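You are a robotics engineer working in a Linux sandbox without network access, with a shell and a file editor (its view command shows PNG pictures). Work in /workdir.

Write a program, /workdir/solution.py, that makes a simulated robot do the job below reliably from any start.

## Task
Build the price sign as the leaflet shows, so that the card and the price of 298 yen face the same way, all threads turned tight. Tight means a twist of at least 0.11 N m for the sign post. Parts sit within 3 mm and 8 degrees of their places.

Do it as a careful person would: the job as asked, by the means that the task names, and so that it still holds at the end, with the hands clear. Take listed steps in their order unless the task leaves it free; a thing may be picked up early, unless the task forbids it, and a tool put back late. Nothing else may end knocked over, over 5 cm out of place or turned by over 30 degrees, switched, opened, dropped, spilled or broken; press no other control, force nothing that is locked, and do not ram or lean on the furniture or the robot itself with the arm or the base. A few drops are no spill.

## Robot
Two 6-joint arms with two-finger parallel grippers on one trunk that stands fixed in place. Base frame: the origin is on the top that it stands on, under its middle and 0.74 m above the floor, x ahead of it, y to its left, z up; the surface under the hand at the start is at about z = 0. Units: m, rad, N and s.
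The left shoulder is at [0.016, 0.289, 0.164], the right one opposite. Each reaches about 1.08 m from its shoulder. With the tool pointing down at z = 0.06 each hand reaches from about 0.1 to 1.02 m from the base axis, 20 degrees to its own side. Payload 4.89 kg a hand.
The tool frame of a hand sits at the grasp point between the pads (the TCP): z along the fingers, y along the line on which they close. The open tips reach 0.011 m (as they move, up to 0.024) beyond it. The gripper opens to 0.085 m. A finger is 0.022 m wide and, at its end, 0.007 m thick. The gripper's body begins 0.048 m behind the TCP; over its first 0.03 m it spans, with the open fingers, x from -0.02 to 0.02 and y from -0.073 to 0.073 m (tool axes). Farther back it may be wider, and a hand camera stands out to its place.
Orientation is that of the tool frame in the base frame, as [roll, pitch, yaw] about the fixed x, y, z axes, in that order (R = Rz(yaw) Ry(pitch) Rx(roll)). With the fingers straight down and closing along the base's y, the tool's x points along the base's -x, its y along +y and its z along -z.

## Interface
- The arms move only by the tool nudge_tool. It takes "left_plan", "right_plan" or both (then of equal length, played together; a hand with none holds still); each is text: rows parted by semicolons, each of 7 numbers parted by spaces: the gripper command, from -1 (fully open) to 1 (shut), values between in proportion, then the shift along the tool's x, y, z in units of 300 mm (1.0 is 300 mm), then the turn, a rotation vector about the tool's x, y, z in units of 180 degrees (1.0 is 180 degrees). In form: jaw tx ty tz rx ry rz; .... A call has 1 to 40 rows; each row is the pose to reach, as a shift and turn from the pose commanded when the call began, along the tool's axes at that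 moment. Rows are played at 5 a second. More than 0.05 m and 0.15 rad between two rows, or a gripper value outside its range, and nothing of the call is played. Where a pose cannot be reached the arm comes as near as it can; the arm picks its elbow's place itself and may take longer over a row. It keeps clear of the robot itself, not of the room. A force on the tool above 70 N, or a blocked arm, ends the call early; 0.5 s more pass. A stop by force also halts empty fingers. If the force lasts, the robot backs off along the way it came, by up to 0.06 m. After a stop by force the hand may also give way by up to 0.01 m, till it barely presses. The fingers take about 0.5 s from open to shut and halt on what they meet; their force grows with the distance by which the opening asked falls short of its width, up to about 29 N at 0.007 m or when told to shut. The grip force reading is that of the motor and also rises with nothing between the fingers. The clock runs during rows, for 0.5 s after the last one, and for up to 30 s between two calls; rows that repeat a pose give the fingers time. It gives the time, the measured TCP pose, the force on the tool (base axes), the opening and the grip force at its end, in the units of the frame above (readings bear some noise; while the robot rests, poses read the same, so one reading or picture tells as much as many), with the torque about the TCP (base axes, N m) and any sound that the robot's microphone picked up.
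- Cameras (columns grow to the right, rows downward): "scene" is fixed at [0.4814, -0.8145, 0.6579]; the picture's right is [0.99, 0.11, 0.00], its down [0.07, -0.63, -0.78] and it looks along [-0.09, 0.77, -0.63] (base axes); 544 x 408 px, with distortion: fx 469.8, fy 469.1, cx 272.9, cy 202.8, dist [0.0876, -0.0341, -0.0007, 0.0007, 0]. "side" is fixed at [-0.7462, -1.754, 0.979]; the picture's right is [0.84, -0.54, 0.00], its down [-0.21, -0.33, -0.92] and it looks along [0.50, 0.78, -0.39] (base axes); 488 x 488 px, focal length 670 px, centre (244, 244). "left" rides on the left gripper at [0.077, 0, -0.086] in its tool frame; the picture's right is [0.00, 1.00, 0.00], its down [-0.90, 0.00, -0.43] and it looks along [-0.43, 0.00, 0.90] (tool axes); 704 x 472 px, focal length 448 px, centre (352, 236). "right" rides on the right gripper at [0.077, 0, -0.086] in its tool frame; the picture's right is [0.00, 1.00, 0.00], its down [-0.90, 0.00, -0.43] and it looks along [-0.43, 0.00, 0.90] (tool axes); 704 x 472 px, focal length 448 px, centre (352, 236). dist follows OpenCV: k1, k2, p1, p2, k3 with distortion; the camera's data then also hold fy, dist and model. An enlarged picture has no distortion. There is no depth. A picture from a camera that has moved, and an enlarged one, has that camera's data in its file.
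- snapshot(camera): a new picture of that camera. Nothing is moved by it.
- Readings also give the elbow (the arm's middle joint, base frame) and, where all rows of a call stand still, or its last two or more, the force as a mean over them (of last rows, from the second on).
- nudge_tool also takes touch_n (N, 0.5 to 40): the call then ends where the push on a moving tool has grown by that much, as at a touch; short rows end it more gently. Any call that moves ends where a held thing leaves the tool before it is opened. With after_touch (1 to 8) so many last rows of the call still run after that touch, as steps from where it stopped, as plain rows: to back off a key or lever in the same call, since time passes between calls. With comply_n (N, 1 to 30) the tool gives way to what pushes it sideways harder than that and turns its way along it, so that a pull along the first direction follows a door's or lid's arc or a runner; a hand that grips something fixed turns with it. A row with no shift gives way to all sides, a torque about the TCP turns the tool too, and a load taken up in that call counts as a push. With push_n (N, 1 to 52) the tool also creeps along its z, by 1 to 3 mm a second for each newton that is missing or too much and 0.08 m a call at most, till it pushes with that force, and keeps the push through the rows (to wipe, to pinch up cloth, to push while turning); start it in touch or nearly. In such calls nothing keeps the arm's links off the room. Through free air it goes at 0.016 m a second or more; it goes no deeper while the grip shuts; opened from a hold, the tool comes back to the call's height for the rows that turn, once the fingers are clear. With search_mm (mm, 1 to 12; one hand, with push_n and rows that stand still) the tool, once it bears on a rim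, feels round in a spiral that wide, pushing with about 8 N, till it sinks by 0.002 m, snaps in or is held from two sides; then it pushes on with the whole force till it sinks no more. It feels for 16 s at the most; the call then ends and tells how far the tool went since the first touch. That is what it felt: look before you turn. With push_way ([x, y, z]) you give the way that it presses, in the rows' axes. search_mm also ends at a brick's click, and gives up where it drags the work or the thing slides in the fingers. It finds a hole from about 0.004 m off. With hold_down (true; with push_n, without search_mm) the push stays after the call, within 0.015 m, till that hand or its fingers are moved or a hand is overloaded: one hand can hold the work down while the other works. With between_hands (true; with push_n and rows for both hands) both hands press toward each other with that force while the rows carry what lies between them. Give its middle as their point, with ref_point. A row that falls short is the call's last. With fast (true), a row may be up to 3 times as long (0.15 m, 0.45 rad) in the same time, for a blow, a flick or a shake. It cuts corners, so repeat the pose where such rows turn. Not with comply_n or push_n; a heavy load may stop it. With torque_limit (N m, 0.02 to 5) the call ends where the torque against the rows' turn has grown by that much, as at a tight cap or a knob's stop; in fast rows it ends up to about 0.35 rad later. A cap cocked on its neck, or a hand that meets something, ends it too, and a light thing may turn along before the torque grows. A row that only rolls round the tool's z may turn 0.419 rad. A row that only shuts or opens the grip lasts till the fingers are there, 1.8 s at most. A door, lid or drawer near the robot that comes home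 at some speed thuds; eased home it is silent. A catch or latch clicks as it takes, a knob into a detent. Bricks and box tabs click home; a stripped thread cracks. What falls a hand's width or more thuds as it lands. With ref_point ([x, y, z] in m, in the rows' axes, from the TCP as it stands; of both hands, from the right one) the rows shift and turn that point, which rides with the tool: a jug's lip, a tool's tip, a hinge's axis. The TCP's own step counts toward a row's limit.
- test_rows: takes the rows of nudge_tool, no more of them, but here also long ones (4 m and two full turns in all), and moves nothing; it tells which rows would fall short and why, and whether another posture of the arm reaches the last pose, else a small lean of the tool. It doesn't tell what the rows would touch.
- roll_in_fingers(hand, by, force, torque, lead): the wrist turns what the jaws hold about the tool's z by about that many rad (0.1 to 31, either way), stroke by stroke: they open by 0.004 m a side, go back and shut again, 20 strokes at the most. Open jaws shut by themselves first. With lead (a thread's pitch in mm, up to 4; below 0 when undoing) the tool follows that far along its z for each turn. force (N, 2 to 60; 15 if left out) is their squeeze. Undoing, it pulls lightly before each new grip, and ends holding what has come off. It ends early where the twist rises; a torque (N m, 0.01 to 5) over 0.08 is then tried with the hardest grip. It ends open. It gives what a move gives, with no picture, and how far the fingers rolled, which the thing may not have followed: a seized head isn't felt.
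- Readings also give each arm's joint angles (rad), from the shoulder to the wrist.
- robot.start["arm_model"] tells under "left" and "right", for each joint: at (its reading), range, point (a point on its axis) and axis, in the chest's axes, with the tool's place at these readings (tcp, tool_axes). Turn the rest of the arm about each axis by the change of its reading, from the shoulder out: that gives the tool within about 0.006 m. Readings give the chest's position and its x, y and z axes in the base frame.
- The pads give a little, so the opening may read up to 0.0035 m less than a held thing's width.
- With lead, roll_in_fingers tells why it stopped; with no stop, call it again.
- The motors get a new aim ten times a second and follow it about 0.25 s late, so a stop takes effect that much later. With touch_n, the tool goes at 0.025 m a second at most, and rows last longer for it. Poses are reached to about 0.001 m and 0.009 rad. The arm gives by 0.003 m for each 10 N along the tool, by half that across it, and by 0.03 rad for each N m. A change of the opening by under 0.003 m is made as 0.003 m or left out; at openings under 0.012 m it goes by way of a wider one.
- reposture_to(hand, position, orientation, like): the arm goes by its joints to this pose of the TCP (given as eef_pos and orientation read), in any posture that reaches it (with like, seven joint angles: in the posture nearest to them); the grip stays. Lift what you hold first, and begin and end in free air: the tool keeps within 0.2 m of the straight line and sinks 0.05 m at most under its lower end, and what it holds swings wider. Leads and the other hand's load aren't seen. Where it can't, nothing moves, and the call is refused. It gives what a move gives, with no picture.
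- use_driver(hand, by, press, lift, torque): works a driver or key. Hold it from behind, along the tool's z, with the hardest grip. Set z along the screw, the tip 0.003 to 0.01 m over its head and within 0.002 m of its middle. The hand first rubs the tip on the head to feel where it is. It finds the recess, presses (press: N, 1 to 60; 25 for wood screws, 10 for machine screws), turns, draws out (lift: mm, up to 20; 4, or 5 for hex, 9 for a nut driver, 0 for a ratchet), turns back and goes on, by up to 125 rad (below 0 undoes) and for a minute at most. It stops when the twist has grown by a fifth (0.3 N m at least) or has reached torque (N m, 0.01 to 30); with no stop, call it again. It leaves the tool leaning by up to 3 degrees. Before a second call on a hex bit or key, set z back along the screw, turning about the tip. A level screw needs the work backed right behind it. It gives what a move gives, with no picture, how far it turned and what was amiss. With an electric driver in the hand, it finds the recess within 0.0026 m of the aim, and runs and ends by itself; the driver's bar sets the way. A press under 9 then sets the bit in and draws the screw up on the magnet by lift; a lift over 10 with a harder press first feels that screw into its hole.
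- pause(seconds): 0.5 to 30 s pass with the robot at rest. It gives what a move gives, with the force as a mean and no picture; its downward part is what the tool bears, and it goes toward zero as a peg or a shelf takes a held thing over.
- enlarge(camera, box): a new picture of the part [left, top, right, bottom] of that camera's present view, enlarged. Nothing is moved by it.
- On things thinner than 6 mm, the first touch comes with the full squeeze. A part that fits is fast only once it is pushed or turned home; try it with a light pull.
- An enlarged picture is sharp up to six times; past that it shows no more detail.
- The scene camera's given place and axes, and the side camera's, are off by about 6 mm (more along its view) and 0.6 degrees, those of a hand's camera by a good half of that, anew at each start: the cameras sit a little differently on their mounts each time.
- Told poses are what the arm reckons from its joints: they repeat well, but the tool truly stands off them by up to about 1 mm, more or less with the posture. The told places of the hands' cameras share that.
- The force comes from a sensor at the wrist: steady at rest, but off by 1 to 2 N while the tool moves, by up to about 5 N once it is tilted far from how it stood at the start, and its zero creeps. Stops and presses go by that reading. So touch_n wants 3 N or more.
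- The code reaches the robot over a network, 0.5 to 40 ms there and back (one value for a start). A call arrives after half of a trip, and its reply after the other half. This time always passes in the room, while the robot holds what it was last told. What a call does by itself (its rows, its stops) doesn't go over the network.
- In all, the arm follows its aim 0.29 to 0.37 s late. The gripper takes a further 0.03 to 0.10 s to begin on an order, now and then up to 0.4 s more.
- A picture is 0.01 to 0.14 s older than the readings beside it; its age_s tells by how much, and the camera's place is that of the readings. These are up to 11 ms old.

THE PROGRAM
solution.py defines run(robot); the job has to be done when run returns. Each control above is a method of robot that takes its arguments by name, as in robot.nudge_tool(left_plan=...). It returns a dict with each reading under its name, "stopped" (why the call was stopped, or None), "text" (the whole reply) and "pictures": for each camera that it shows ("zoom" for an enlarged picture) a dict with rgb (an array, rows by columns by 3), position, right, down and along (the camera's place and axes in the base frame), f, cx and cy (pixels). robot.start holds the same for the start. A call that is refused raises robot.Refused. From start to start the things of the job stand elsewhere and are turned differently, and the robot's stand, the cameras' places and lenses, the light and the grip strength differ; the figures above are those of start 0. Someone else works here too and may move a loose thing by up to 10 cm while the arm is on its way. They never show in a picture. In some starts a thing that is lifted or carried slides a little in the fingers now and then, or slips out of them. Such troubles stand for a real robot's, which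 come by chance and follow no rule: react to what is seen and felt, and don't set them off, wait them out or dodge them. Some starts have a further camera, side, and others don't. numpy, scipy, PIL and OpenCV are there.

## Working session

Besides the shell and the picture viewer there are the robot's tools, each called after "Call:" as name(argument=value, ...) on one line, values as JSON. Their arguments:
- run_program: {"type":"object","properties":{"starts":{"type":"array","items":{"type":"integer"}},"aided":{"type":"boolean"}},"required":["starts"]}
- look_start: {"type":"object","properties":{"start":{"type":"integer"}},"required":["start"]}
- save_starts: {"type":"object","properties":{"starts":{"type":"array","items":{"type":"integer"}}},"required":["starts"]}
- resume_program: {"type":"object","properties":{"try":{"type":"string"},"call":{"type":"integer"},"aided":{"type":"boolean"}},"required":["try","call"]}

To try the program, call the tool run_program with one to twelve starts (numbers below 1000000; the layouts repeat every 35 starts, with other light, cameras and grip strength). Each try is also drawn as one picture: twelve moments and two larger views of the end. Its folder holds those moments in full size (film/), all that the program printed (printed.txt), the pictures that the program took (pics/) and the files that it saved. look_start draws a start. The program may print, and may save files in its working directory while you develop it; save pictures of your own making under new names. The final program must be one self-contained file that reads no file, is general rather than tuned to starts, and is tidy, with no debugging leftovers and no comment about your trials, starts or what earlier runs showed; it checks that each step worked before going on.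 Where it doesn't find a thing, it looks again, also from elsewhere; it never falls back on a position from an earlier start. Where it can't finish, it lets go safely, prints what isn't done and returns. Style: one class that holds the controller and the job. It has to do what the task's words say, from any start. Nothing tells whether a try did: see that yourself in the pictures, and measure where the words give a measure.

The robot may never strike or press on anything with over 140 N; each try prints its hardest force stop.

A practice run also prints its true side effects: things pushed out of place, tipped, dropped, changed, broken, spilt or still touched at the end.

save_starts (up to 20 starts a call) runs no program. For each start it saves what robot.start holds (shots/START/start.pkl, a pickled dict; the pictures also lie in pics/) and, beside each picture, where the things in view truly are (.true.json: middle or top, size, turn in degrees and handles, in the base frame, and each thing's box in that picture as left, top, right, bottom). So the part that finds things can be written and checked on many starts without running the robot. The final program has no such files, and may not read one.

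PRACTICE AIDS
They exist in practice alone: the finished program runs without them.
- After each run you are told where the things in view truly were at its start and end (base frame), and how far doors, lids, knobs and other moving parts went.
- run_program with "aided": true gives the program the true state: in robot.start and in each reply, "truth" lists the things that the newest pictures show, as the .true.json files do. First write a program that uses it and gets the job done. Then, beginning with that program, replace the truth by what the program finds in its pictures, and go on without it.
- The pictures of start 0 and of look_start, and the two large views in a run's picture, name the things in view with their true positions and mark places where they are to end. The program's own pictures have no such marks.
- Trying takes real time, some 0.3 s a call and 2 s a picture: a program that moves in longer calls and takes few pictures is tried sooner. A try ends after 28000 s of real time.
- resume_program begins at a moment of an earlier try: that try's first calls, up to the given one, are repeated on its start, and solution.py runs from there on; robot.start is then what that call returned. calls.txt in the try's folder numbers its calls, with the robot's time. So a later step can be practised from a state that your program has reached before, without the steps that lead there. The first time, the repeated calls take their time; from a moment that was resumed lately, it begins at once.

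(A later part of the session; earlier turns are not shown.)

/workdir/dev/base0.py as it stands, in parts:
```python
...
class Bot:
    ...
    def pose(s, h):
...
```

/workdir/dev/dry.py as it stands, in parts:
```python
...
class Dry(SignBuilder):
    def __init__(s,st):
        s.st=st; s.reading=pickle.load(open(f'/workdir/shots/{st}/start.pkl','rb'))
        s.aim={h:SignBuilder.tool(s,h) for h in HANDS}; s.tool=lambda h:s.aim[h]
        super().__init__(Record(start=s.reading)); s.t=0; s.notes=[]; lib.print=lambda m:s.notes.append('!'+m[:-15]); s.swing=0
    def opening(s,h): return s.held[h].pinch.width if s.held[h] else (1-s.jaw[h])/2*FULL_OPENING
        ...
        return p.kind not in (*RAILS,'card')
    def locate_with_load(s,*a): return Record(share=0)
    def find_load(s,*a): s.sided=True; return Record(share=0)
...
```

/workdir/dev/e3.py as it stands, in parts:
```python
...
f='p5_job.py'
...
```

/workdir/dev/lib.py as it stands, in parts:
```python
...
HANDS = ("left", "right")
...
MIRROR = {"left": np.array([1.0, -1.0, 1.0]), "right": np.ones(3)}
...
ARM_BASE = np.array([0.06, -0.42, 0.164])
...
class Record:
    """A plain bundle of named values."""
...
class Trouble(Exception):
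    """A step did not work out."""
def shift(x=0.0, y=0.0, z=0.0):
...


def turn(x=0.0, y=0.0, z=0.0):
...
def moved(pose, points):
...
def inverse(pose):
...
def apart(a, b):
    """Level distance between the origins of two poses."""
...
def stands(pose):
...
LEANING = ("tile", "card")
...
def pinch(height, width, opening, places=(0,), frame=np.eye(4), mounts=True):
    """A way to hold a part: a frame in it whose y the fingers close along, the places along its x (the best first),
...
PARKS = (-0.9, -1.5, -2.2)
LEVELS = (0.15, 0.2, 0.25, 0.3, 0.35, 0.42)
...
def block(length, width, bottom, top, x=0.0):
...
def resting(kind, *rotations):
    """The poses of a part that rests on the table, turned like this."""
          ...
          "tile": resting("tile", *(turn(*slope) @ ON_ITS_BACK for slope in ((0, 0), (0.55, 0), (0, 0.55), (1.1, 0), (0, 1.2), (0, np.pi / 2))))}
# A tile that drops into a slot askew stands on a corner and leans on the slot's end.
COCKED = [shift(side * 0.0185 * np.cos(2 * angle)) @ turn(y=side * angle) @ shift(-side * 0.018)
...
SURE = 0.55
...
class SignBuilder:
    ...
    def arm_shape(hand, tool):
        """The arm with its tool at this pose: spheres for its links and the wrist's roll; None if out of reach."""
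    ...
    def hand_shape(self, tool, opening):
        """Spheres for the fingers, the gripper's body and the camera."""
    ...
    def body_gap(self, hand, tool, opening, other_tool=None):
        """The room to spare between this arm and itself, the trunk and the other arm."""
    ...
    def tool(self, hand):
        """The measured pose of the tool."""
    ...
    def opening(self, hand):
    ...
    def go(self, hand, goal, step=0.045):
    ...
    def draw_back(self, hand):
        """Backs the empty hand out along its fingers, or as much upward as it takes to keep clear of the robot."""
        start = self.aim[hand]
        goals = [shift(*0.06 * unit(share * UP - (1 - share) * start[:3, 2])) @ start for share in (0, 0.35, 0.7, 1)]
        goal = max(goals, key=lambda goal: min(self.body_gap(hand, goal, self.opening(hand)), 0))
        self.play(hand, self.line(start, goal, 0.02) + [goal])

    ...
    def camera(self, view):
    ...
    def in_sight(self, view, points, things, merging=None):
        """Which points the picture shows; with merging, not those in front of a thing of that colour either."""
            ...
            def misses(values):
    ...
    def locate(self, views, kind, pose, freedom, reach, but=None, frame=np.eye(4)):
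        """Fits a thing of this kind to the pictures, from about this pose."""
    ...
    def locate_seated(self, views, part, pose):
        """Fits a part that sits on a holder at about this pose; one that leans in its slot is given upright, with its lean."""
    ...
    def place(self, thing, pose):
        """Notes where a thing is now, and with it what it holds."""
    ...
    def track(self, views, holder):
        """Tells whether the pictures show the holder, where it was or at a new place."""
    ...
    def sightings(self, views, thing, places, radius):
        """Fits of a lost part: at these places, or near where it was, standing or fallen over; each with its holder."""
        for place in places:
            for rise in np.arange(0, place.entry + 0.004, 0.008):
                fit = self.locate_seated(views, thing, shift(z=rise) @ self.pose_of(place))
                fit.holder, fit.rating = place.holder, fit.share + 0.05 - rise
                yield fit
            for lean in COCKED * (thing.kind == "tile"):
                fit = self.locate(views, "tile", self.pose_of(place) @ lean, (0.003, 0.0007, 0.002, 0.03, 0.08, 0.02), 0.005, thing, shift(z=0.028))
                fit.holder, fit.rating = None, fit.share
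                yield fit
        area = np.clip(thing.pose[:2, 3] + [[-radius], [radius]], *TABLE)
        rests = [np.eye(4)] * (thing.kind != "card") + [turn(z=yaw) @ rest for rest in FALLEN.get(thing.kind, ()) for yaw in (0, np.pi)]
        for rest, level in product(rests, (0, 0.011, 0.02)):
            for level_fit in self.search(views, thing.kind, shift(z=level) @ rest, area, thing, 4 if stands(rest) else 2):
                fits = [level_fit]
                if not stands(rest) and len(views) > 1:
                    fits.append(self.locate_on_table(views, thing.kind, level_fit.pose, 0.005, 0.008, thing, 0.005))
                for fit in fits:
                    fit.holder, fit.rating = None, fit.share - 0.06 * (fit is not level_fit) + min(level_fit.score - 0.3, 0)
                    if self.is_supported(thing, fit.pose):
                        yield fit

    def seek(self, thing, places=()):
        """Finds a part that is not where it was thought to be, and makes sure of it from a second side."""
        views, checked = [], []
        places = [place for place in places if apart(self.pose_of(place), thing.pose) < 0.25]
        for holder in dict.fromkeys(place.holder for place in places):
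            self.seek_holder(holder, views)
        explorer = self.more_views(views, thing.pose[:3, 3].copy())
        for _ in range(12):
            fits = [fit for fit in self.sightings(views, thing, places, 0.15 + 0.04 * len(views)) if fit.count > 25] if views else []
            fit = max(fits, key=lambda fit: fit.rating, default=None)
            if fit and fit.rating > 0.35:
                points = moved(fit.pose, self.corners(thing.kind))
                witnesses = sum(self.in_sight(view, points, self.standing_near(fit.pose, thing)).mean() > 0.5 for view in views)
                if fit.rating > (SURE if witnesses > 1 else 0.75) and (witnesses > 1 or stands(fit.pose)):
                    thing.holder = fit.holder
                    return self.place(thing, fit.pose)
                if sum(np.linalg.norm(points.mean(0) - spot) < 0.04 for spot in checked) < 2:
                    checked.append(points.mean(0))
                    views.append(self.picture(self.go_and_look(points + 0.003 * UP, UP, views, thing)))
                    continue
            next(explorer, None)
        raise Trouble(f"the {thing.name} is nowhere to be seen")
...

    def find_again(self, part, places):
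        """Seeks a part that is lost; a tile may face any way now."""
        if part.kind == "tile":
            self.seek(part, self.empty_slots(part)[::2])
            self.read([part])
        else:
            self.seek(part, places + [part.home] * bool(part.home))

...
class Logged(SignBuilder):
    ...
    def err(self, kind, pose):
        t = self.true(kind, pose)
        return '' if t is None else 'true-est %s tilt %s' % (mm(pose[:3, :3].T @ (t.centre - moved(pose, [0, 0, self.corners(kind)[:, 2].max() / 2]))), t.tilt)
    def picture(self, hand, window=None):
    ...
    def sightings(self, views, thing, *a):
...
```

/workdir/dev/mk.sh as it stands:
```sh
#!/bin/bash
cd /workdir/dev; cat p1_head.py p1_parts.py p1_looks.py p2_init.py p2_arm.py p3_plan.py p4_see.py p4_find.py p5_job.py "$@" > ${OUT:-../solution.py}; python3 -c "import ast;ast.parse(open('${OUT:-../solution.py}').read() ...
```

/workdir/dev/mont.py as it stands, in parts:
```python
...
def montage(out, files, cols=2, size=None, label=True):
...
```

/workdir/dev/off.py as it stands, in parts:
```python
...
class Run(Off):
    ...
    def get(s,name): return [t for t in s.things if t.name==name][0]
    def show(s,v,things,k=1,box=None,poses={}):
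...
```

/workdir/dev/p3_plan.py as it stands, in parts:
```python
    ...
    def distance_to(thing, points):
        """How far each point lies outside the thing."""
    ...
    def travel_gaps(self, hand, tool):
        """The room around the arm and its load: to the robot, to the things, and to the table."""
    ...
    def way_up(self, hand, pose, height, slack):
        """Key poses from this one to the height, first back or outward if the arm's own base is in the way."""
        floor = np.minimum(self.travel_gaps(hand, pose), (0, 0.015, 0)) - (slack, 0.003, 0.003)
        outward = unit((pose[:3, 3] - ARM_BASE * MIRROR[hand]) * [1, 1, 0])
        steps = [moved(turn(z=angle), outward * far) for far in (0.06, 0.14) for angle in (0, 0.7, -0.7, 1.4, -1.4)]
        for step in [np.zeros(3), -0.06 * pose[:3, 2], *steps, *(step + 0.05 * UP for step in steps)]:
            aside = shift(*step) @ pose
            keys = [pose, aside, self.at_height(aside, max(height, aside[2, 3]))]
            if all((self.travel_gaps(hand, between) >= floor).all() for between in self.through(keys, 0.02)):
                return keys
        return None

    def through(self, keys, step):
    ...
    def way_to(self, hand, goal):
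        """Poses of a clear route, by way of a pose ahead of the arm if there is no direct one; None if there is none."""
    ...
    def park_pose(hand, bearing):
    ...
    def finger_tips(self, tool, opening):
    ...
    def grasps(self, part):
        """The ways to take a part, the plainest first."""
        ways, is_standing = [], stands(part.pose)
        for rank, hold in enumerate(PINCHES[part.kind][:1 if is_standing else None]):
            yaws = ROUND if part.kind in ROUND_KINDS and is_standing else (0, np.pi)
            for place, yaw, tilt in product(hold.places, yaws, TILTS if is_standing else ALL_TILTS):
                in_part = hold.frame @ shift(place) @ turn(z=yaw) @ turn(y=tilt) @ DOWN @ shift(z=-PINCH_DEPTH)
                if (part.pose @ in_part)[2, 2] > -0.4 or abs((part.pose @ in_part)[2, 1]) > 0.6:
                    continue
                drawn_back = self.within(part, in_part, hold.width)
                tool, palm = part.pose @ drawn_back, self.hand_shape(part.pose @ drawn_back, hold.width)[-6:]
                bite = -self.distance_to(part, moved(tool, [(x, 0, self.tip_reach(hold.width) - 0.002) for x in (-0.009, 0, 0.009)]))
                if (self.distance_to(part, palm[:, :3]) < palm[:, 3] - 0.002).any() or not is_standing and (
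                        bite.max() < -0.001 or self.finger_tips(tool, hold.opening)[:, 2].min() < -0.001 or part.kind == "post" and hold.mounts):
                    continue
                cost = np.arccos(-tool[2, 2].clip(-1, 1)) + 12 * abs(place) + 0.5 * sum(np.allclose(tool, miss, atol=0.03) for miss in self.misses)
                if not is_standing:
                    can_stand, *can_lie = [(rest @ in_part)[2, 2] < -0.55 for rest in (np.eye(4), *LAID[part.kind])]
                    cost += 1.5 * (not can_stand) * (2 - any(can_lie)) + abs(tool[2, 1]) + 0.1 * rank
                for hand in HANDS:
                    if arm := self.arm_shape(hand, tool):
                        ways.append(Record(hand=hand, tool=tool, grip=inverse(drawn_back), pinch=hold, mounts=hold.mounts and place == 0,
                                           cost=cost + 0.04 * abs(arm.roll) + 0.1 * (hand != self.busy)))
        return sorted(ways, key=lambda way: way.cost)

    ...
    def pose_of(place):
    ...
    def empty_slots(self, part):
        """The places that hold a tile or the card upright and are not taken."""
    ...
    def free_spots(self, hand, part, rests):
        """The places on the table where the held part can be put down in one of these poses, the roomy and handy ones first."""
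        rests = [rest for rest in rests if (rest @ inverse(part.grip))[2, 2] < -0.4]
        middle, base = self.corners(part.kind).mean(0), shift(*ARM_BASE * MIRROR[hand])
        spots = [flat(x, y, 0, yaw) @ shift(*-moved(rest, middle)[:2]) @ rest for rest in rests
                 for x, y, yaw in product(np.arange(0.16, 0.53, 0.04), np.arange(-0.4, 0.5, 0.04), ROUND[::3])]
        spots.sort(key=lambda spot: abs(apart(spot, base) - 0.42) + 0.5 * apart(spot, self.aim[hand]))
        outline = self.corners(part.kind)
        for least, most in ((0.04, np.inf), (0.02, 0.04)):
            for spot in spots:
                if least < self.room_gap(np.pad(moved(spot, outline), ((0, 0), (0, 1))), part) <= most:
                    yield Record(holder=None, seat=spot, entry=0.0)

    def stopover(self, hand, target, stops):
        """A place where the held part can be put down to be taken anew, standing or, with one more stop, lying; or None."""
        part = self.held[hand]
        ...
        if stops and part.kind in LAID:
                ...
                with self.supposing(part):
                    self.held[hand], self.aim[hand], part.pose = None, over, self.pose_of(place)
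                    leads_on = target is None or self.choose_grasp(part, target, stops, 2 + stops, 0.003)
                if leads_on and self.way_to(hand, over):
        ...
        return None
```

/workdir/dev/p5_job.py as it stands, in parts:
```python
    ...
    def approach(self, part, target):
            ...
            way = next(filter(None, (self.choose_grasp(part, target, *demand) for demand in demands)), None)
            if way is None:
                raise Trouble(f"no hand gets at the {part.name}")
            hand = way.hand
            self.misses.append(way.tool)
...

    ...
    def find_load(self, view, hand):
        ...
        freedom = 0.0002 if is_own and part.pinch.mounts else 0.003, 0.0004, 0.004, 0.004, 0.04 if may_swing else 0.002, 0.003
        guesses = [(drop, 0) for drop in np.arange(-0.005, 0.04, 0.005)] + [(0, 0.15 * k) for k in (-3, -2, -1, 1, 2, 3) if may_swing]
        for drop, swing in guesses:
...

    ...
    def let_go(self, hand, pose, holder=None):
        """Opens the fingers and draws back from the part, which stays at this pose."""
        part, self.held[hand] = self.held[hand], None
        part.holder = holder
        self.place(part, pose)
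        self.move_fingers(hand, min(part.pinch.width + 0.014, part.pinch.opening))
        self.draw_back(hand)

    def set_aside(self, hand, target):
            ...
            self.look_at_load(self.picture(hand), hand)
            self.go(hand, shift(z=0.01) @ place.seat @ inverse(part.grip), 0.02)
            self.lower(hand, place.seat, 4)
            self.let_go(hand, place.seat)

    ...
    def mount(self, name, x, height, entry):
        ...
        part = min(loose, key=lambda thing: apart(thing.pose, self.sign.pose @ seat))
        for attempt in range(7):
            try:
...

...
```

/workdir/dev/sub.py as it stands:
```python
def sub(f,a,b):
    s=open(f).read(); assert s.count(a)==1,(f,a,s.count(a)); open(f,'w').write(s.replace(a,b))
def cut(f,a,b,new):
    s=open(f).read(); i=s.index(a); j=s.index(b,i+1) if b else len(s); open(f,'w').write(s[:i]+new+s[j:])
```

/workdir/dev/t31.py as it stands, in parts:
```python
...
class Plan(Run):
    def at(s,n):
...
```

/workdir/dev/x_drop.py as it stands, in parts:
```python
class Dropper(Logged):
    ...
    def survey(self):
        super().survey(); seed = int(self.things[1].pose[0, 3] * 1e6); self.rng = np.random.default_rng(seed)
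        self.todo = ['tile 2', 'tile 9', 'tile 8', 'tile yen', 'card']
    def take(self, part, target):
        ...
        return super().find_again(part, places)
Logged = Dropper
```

View /workdir/dev/m1.png

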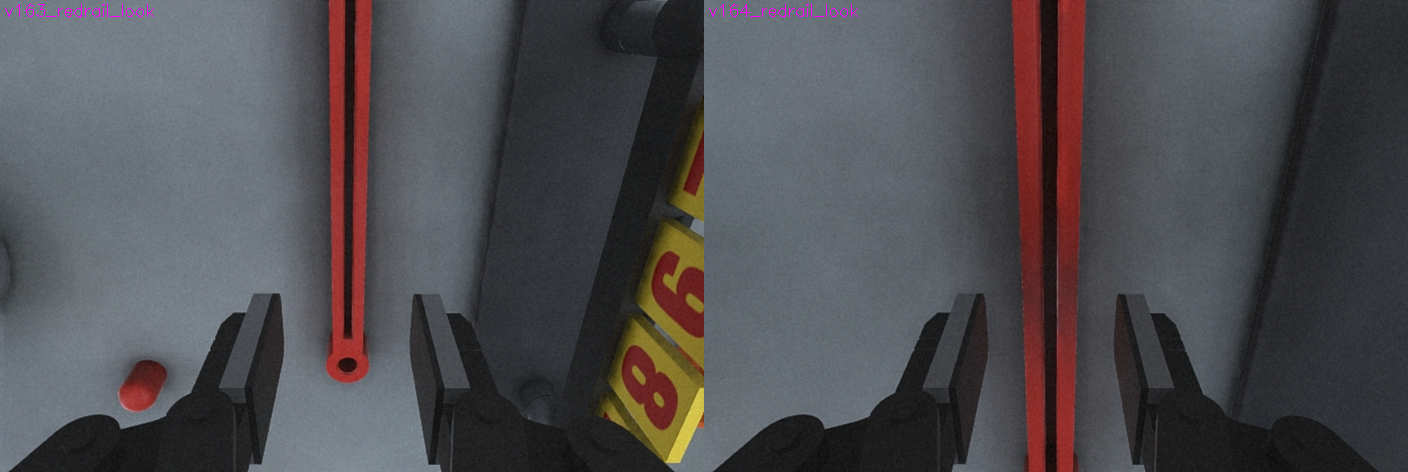

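```bash
cd /workdir/dev; python3 - <<'E'
from t31 import *
r=Plan('028_start124'); out=[]
for n in range(73,170):
    v=r.at(n); L=r.get('leaflet')
    for h in HANDS:
        a=r.arm_shape(h,r.aim[h])
        if a is None: print('none',n,h); continue
        sp=np.vstack([r.hand_shape(r.aim[h],0.085),a.far,a.middle,a.near]); g=r.distance_to(L,sp[:,:3])-sp[:,3]; out.append((round(g.min(),3),v.name,h,int(g.argmin())))
print(sorted(out)[:5], L.pose[:3,3])
E
sed -n '/grasp black rail/,/v42 /p' ../runs/028_start131/log.txt | cut -d' ' -f3- | sed -E 's/true-est/te/' | cut -c1-120 | head -42
```

```text
[(np.float64(0.059), 'v073_tile9_look', 'left', 35), (np.float64(0.07), 'v102_tile9_held', 'right', 35), (np.float64(0.071), 'v103_tile9_side', 'right', 35), (np.float64(0.079), 'v169_cap_look', 'right', 1), (np.float64(0.086), 'v074_tile9_look', 'left', 35)] [ 0.55 -0.1   0.  ]
v27 grasp black rail right tilt 0 w17 lean 0 gap 0.021 direct
v28   look ok 0.76/92 [0.3 0.2] te [0.2 0.5 0.0] tilt 0
v29   look ok 0.95/70 [0.1 0.1] te [0.1 0.4 0.0] tilt 0
v30   load 0.28/50 [0.3 -20.8] -0.1deg te [-0.7 0.4 17.4] tilt 38
v30   confirm foot ok 0.87/144 w0.34 doubt [0.1 0.1] [-0.7 -0.0] te [0.2 0.5 0.5] tilt 0
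v31   side 0.30/124 [2.6 -20.1] 0.4deg te [-4.1 0.3 16.4] tilt 38
v31   lowered 5 left 63.6 
v31   lowered 10 left 63.2 
v31   INSERT FAILED
v32   load 0.40/57 [-0.0 -23.8] 0.4deg te [-1.1 0.5 20.6] tilt 37
v32   confirm foot ok 0.84/144 w0.34 doubt [0.1 0.1] [-0.1 -0.2] te [0.3 0.7 0.5] tilt 0
v33   side 0.28/123 [-0.4 -24.3] -0.3deg te [-0.5 0.7 21.1] tilt 38
v33   FELT [0.5 -9.8 -64.7] : it sank and bears again, or is held from two sides; the com
v33   lowered 10 left 53.0 
v33   INSERT FAILED
v34   load 0.41/52 [5.9 7.3] -31.5deg te [-5.5 0.0 -7.3] tilt 38
v34   confirm foot NO 0.77/177 w0.29 doubt [0.1 0.1] [0.3 -0.3] te [0.0 1.0 0.5] tilt 0
v35   confirm foot ok 0.89/379 w0.65 doubt [0.0 0.1] [0.3 -0.2] te [0.0 0.9 0.5] tilt 0
v36   load 0.43/51 [5.9 7.3] -31.4deg te [-6.1 0.0 -7.0] tilt 38
v36   confirm foot NO 0.82/167 w0.29 doubt [0.1 0.1] [-0.1 0.4] te [0.2 0.6 0.5] tilt 0
v37   side 0.24/114 [-2.5 1.6] 1.1deg te [1.3 -0.0 -4.3] tilt 38
v37   lowered 5 left 63.7 
v37   lowered 10 left 63.7 
v37   INSERT FAILED
v37 TROUBLE black rail: the black rail does not go into its place
v38   load 0.27/45 [7.8 3.1] -31.0deg te [-4.9 0.4 -2.7] tilt 38
v39   load 1.00/55 [6.2 0.3] -22.0deg te [-3.2 -0.4 -0.5] tilt 24
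v39   lowered 4 left 1.6 
v39 SEEK black rail
v40   sight 1 2s [('0.93/110', [0.478, -0.399, 0.0], np.float64(1.0))]
v40 SOUGHT black rail [ 0.48 -0.4   0.  ] -> [ 0.478 -0.399  0.   ] up 1.00 on None te [1.2 -0.3 -0.0] tilt 0
v40 grasp black rail right tilt 0 w17 lean 0 gap 0.025 direct
v41   look ok 0.97/96 [1.6 -0.5] te [-0.4 0.3 -0.0] tilt 0
v42   look ok 0.99/70 [0.5 0.0] te [-0.9 0.2 -0.0] tilt 0
```

```bash
cd /workdir/dev; sed -n '/v87 SOUGHT/,/v93 SOUGHT/p' ../runs/028_start131/log.txt | cut -d' ' -f3- | sed -E 's/true-est/te/' | cut -c1-150 | head -8; rm -f m1.png; python3 - <<'E'
from t31 import *
r=Plan('028_start131'); ims=[]
for n in (88,89,90,91):
    v=r.at(n); ims.append(r.show(v,[r.get('tile 9')]))
montage('m1.png',ims,2,(600,402))
v=r.at(90); p=r.get('tile 9'); print(p.pose); t=shift(z=-0.03)@v.tool; print(t); print(r.finger_tips(t,0.022)*1000)
E
```

```text
v87 SOUGHT tile 9 [0.32  0.172 0.   ] -> [0.293 0.181 0.018] up -0.00 on None te [-0.1 -0.4 0.2] tilt 90
v88 read 1.00/66 [0.43]
v88 grasp tile 9 left tilt 54 w5 lean 36 gap 0.001 ASIDE
v89   look ok 0.92/66 [0.0 -0.9] te [-0.1 0.1 0.6] tilt 90
v90   look ok 1.00/44 [0.0 -0.3] te [-0.2 0.6 0.7] tilt 90
v90 TROUBLE tile 9: the fingers met something on their way to the tile 9
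v90 SEEK tile 9
v90 SEEKHOLDER tile rack
[[-0.04  1.   -0.04  0.29]
 [ 0.   -0.04 -1.    0.18]
 [-1.   -0.04 -0.    0.02]
 [ 0.    0.    0.    1.  ]]
[[ 0.05  1.   -0.02  0.29]
 [ 0.81 -0.03  0.59  0.14]
 [ 0.59 -0.04 -0.81  0.03]
 [ 0.    0.    0.    1.  ]]
[[278.63 143.11   2.7 ]
 [300.6  142.38   1.71]
 [279.8  160.87  15.62]
 [301.77 160.14  14.63]]
```

View /workdir/dev/m1.png

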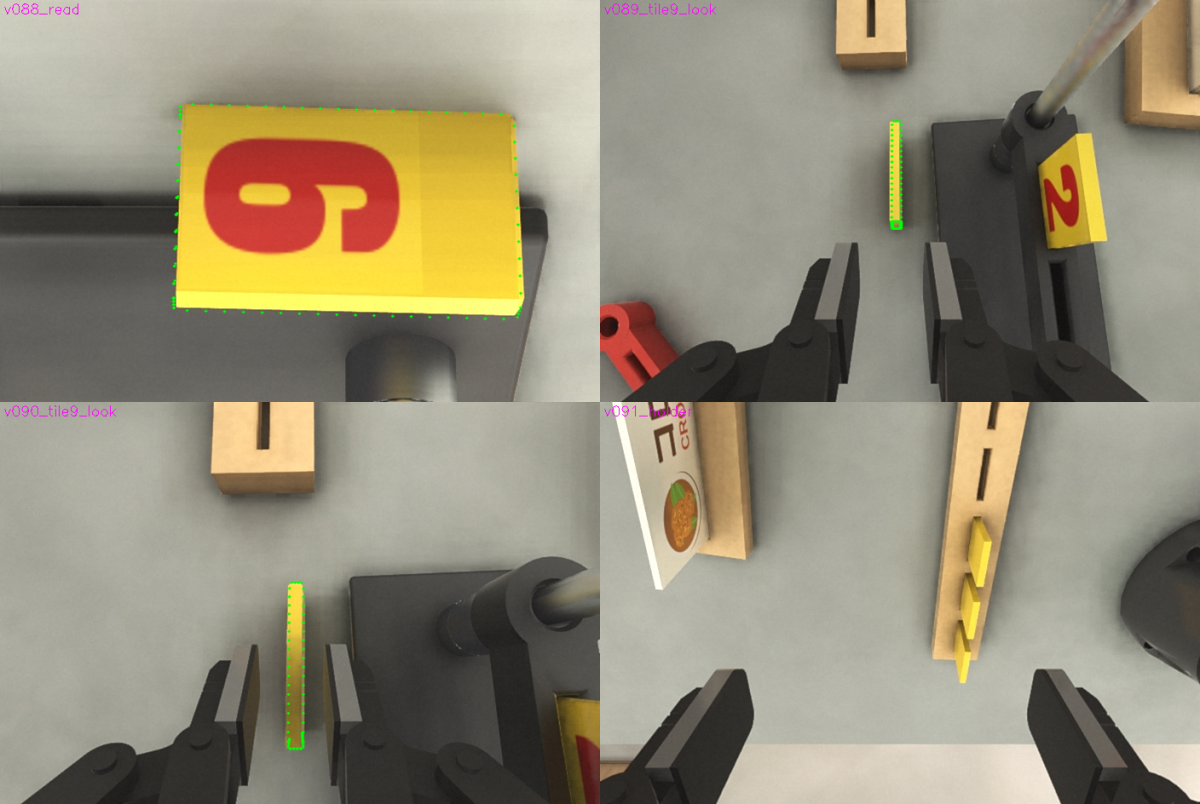

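```bash
cd /workdir/dev; sed -n '/v77 grasp/,$p' ../runs/028_start133/log.txt | cut -d' ' -f2- | sed -E 's/true-est/te/' | cut -c1-130 | head -16; echo; sed -n '/v7[0-9] SOUGHT tile 9/,/v100 /p' ../runs/028_start127/log.txt | grep -v "confirm\|sight\|SEEK" | cut -d' ' -f2- | sed -E 's/true-est/te/' | cut -c1-120 | head -20; for s in 107 119 122 127; do grep -B3 -m1 "cannot be read" ../runs/028_start$s/log.txt | grep SOUGHT | cut -d' ' -f3- | cut -c1-130;  grep -m1 "cannot be read" ../runs/028_start$s/log.txt | cut -c1-60; done
```

```text
c324 v77 grasp tile 8 right tilt 54 w36 lean 36 gap 0.022 ASIDE
c327 v78   look ok 0.92/66 [-1.0 -0.0] te [0.2 0.5 -0.3] tilt 90
c329 v79   look ok 0.99/58 [0.6 0.0] te [-0.5 0.5 -0.1] tilt 90
c333 v80   load 1.00/47 [-0.0 -0.4] -0.0deg te [-0.1 1.1 0.2] tilt 90
c335 v81   load 1.00/48 [-0.0 -0.4] 0.0deg te [0.1 1.4 -0.4] tilt 0
c335 v81   confirm tile rack ok 1.00/41 w1.00 doubt [0.1 0.1] [-0.5 0.9] te [0.6 -1.6 0.0] tilt 0
c339 v82   side 0.79/50 [0.0 -0.8] 0.0deg te [0.2 -0.3 -0.1] tilt 0
c344 v82   lowered 5 left 11.6 
c345 v82   FELT [0.8 1.4 -12.3] : it sank and bears again, or is held from two sides; the com
c347 v82 TROUBLE tile 8: the right arm finds no way there
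c348 v82 SEEK tile 8
c348 v82 SEEKHOLDER tile rack
c348 v82 TROUBLE tile 8: the right arm finds no way there
c349 v82 SEEK tile 8
c349 v82 SEEKHOLDER tile rack
c349 v82 TROUBLE tile 8: the right arm finds no way there

v101 SOUGHT tile yen [0.32  0.502 0.   ] -> [0.333 0.349 0.012] up 0.98 on None true-est [-106.9 -1.4 -23.2] tilt 0
1351 c460 v107 TROUBLE tile yen: the print on the tile canno
v54 SOUGHT tile 8 [0.272 0.245 0.   ] -> [0.273 0.243 0.014] up 1.00 on tile rack true-est [-1.9 0.4 -8.0] tilt 2
728 c248 v60 TROUBLE tile 8: the print on the tile cannot be
v142 SOUGHT tile 8 [0.286 0.323 0.   ] -> [0.28  0.388 0.022] up 1.00 on tile rack true-est [10.3 -40.5 -36.0] tilt 115
1873 c535 v148 TROUBLE tile 8: the print on the tile cannot 
v61 SOUGHT tile 9 [0.343 0.174 0.   ] -> [0.307 0.311 0.022] up 1.00 on tile rack true-est [-51.0 0.3 -16.0] tilt 0
832 c265 v67 TROUBLE tile 9: the print on the tile cannot be
```

```bash
cd /workdir/dev; python3 - <<'E'
from t31 import *
r=Plan('028_start133'); v=r.at(82); p=r.get('tile 8'); h='right'
rack=r.get('tile rack'); seat=min((pl for pl in r.empty_slots(p)),key=lambda pl:apart(r.pose_of(pl),p.pose)-0.001*(r.pose_of(pl)[:3,0]@p.pose[:3,0])); goal=r.pose_of(seat); tool=goal@inverse(p.grip)
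r.held[h]=None; p.pose=goal; r.aim['left']=r.park_pose('left',-0.9); r.opening=lambda h:0.046
for b in PARKS:
    r.aim['left']=r.park_pose('left',b); r.aim[h]=tool@shift(z=-0.06); r.jaw[h]=-0.08
    print(b,r.aim[h][:3,3],r.aim[h][:3,2],r.travel_gaps(h,r.aim[h]),'roll',r.arm_shape(h,r.aim[h]).roll,[bool(r.way_up(h,r.aim[h],L,0.015)) for L in LEVELS],[bool(r.way_to(h,r.park_pose(h,x))) for x in (-0.9,0.3,0.9)])
E
```

```text
Traceback (most recent call last):
  File "<stdin>", line 7, in <module>
AttributeError: 'NoneType' object has no attribute 'roll'
```

```bash
cd /workdir/dev; python3 - <<'E'
from t31 import *
r=Plan('028_start133'); v=r.at(82); p=r.get('tile 8'); h='right'
rack=r.get('tile rack'); seat=min((pl for pl in r.empty_slots(p)),key=lambda pl:apart(r.pose_of(pl),p.pose)-0.001*(r.pose_of(pl)[:3,0]@p.pose[:3,0])); goal=r.pose_of(seat); tool=goal@inverse(p.grip)
print(tool)
for d in (0,0.02,0.04,0.06):
  for t in (tool@shift(z=-d),shift(z=d)@tool):
    a=r.arm_shape(h,t); m=MIRROR[h]; w=t[:3,3]-0.242*t[:3,2]; pan=np.arctan2(*(w-ARM_BASE)[1::-1])-np.arcsin(0.134/np.hypot(*(w-ARM_BASE)[:2])); print(d,a is not None,np.linalg.norm(w-ARM_BASE).round(3),(t[:3,2]@[-np.sin(pan),np.cos(pan),0]).round(2))
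E
```

```text
[[ 0.59  0.03 -0.81  0.33]
 [ 0.02 -1.   -0.02  0.29]
 [-0.81 -0.   -0.59  0.06]
 [ 0.    0.    0.    1.  ]]
0 True 0.853 0.58
0 True 0.853 0.58
0.02 True 0.863 0.57
0.02 True 0.854 0.58
0.04 True 0.873 0.57
0.04 True 0.856 0.58
0.06 False 0.884 0.56
0.06 True 0.858 0.58
```

```bash
cd /workdir/dev; python3 - <<'E'
from sub import *
sub('p3_plan.py','first back or outward if the arm\'s own base is in the way','first back or aside if the arm\'s own base or its reach calls for it')
sub('p3_plan.py','for angle in (0, 0.7, -0.7, 1.4, -1.4)]','for angle in (0, 0.7, -0.7, 1.4, -1.4, np.pi)]')
sub('p3_plan.py','''            if all((self.travel_gaps(hand, between) >= floor).all() for between in self.through(keys, 0.02)):
''','''            if self.travel_gaps(hand, keys[2])[0] > -0.035 and all(
                    (self.travel_gaps(hand, between) >= floor).all() for between in self.through(keys, 0.02)):
''')
sub('p2_arm.py','as it takes to keep clear of the robot."""','as it takes to keep clear."""')
sub('p2_arm.py','key=lambda goal: min(self.body_gap(hand, goal, self.opening(hand)), 0))','key=lambda goal: min(*self.travel_gaps(hand, goal)[:2], 0))')
# grasps that failed twice are left out
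sub('p3_plan.py','''                if (self.distance_to(part, palm[:, :3]) < palm[:, 3] - 0.002).any() or not is_standing and (''','''                misses = sum(np.allclose(tool, miss, atol=0.3) and apart(tool, miss) < 0.03 for miss in self.misses)
                if misses > 1 or (self.distance_to(part, palm[:, :3]) < palm[:, 3] - 0.002).any() or not is_standing and (''')
sub('p3_plan.py','+ 0.5 * sum(np.allclose(tool, miss, atol=0.03) for miss in self.misses)','+ 0.5 * misses')
sub('p5_job.py','''            if way is None:
                raise Trouble(f"no hand''','''            if way is None:
                self.misses.clear()
                raise Trouble(f"no hand''')
# release clear of the table
sub('p3_plan.py','''        rests = [rest for rest in rests if (rest @ inverse(part.grip))[2, 2] < -0.4]
''','''        rests = [shift(z=max(0.001 - self.finger_tips(rest @ inverse(part.grip), part.pinch.width)[:, 2].min(), 0)) @ rest
                 for rest in rests if (rest @ inverse(part.grip))[2, 2] < -0.4]
''')
sub('p3_plan.py','''        """The places on the table where the held part can be put down in one of these poses, the roomy and handy ones first."""''','''        """The places where the held part can be let go in one of these poses, with it or the finger tips on the table;
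        the roomy and handy ones first."""''')
sub('p3_plan.py','''                    self.held[hand], self.aim[hand], part.pose = None, over, self.pose_of(place)
''','''                    self.held[hand], self.aim[hand] = None, over
                    part.pose = self.pose_of(place) if place.holder else resting(part.kind, place.seat)[0]
''')
sub('p5_job.py','''        self.place(part, pose)
        self.move_fingers''','''        self.place(part, pose if holder else resting(part.kind, pose)[0])
        self.move_fingers''')
sub('p5_job.py','''which stays at this pose."""''','''which stays at this pose on the holder or settles on the table."""''')
sub('p5_job.py','''            self.go(hand, shift(z=0.01) @ place.seat @ inverse(part.grip), 0.02)
''','''            self.go(hand, shift(z=0.03) @ place.seat @ inverse(part.grip), 0.02)
''')
sub('p5_job.py','[(0, 0.15 * k) for k in (-3, -2, -1, 1, 2, 3) if may_swing]','[(0, 0.15 * k) for k in range(-6, 7) if k and may_swing]')
sub('p5_job.py','for attempt in range(7):','for attempt in range(10):')
# two witnesses always
sub('p4_find.py','if fit.rating > (SURE if witnesses > 1 else 0.75) and (witnesses > 1 or stands(fit.pose)):','if fit.rating > SURE and witnesses > 1:')
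cut('p4_find.py','''        for place in places:
            for rise''','        area = np.clip','''        for place in places:
            for rise in [0] if thing.kind in LEANING else np.arange(0, place.entry + 0.004, 0.008):
                fit = self.locate_seated(views, thing, shift(z=rise) @ self.pose_of(place))
                fit.holder, fit.rating = place.holder, fit.share + 0.05 - rise
                yield fit
            for cocked in COCKED.get(thing.kind, ()):
                freedom = 0.004, 0.0007, 0.002, 0.03, 0.08, 0.02
                fit = self.locate(views, thing.kind, self.pose_of(place) @ cocked, freedom, 0.006, thing, shift(z=0.02))
                fit.holder, fit.rating = None, fit.share
                yield fit
''')
cut('p1_looks.py','# A tile that drops','LAID = ','''# A tile or the card that drops into a slot askew stands on a corner and bears on the slot's end.
COCKED = {kind: [shift(side * corner) @ turn(y=side * angle) @ shift(-side * half) for side in (1, -1) for corner, angle in ways]
          for kind, half, ways in (("tile", 0.018, [(0.0185 * np.cos(2 * angle), angle) for angle in np.radians([10, 21, 33, 45, 57, 68])]),
                                   ("card", 0.085, [(x, np.arctan(0.014 / (x + 0.086))) for x in np.arange(0.002, 0.08, 0.011)]))}
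''')
E
OUT=lib.py ./mk.sh x_log.py; cat > t34.py <<'E'
from t31 import *
ims=[]
for st in (129,108,114,124,136,122):
    r=Plan('028_start%d'%st); ns=[int(f.split('/v')[-1][:3]) for f in r.files if 'cardfell' in f]; vs=[r.at(n) for n in ns]; p=r.get('card'); t=time.time()
    tr=[x for v in vs for x in v.truth if x.name=='card']; rack=r.get('card rack'); r.track(vs,rack)
    places=[Record(holder=rack,seat=shift(z=0.006),entry=.014)]
    fits=sorted([f for f in r.sightings(vs,p,places,0.3) if f.count>25],key=lambda f:-f.rating)
    print(st,len(vs),'%.0fs'%(time.time()-t),tr[-1].centre,round(tr[-1].tilt),['%.2f/%d err %.1f'%(f.rating,f.count,1e3*np.linalg.norm(moved(f.pose,[0,0,.045])-tr[-1].centre)) for f in fits[:2]])
    v=max(vs,key=lambda v:r.in_sight(v,tr[-1].centre+block(.15,.15,0,.05),[]).mean()-0.3*np.linalg.norm(r.camera(v)[:3,3]-tr[-1].centre)); ims.append(r.show(v,[]))
montage('m1.png',ims,3,(440,295))
E
rm -f m1.png; python3 t34.py
```

```text
129 4 4s [0.54 0.16 0.06] 5 ['1.00/475 err 0.8', '1.00/475 err 0.8']
108 4 4s [0.44 0.23 0.01] 104 ['0.28/583 err 78.3', '0.21/532 err 77.5']
114 4 4s [0.59 0.2  0.01] 103 ['0.31/381 err 88.6', '0.25/409 err 79.9']
124 4 3s [0.42 0.32 0.01] 90 ['0.33/418 err 135.5', '0.29/510 err 115.4']
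136 4 3s [0.49 0.33 0.01] 105 ['0.28/395 err 66.6', '0.27/402 err 73.3']
122 4 4s [0.5  0.41 0.05] 3 ['1.05/376 err 2.5', '0.48/388 err 11.8']
```

View /workdir/dev/m1.png

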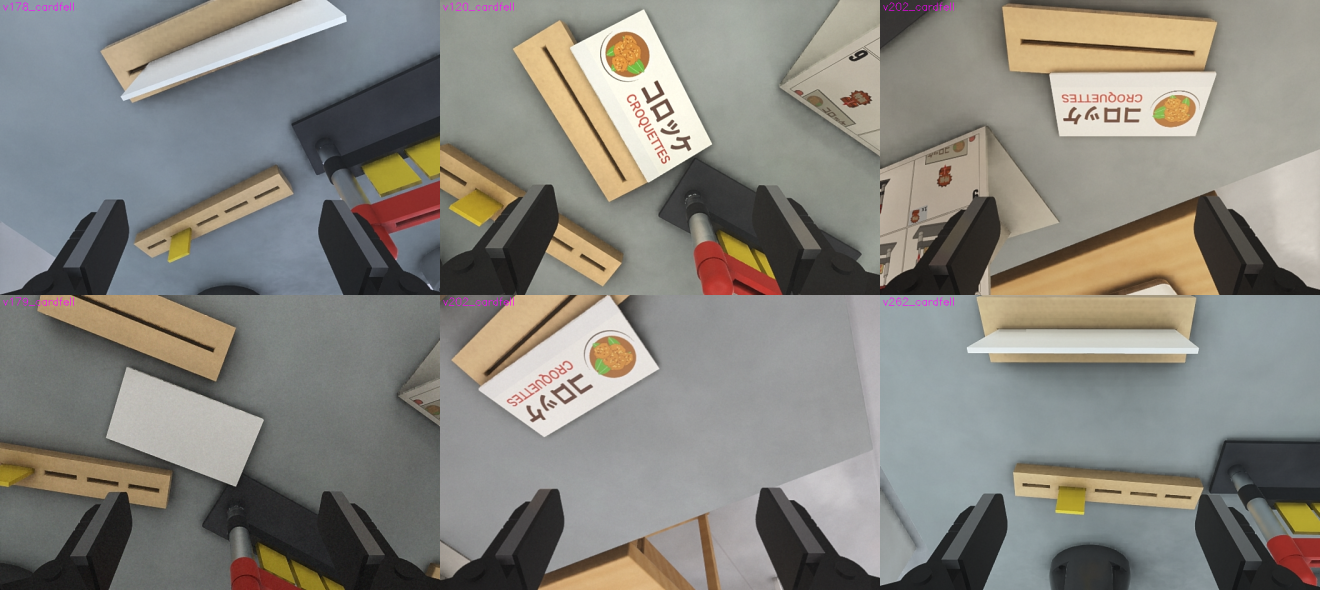

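```bash
cd /workdir/dev; python3 - <<'E'
from sub import *
sub('x_drop.py',"self.todo = ['tile 2', 'tile 9', 'tile 8', 'tile yen', 'card']","self.todo = [str(self.rng.choice(x)) for x in (['post', 'post', 'black rail'], ['tile 2', 'tile 9'], ['tile 8', 'tile yen'], ['tube', 'red rail', 'tube'], ['cap', 'flag', 'flag'])]")
cut('x_drop.py','    def find_again','Logged = Dropper','')
E
./mk.sh x_log.py x_drop.py; OUT=lib.py ./mk.sh x_log.py; sed -i 's/Record(start=s.reading)/Record(start=s.reading,Refused=KeyError)/; s/lambda m:s.notes.append(.!.+m\[:-15\])/lambda m:"is built" in m or s.notes.append("!"+m)/; s/def locate_with_load(s,\*a): return Record(share=0)/def locate_with_load(s,v,h,f,r): return Record(share=1.0*(f[2]==0),pose=h.pose)/' dry.py; (timeout 560 python3 dry.py 0 1 5 > d1.txt 2>&1 & timeout 560 python3 dry.py 0 16 29 > d2.txt 2>&1; wait); cut -c1-250 d1.txt d2.txt
```

```text
1 ok cpu 28 tile 2:rB12; tile 9:rB0; tile 8:rB36 ASIDE; tile 8:rB12
5 ok cpu 23 black rail:l54 ASIDE
16 ok cpu 25 red rail:lB0
29 ok cpu 32 cap:lB0; cap:lB12
```

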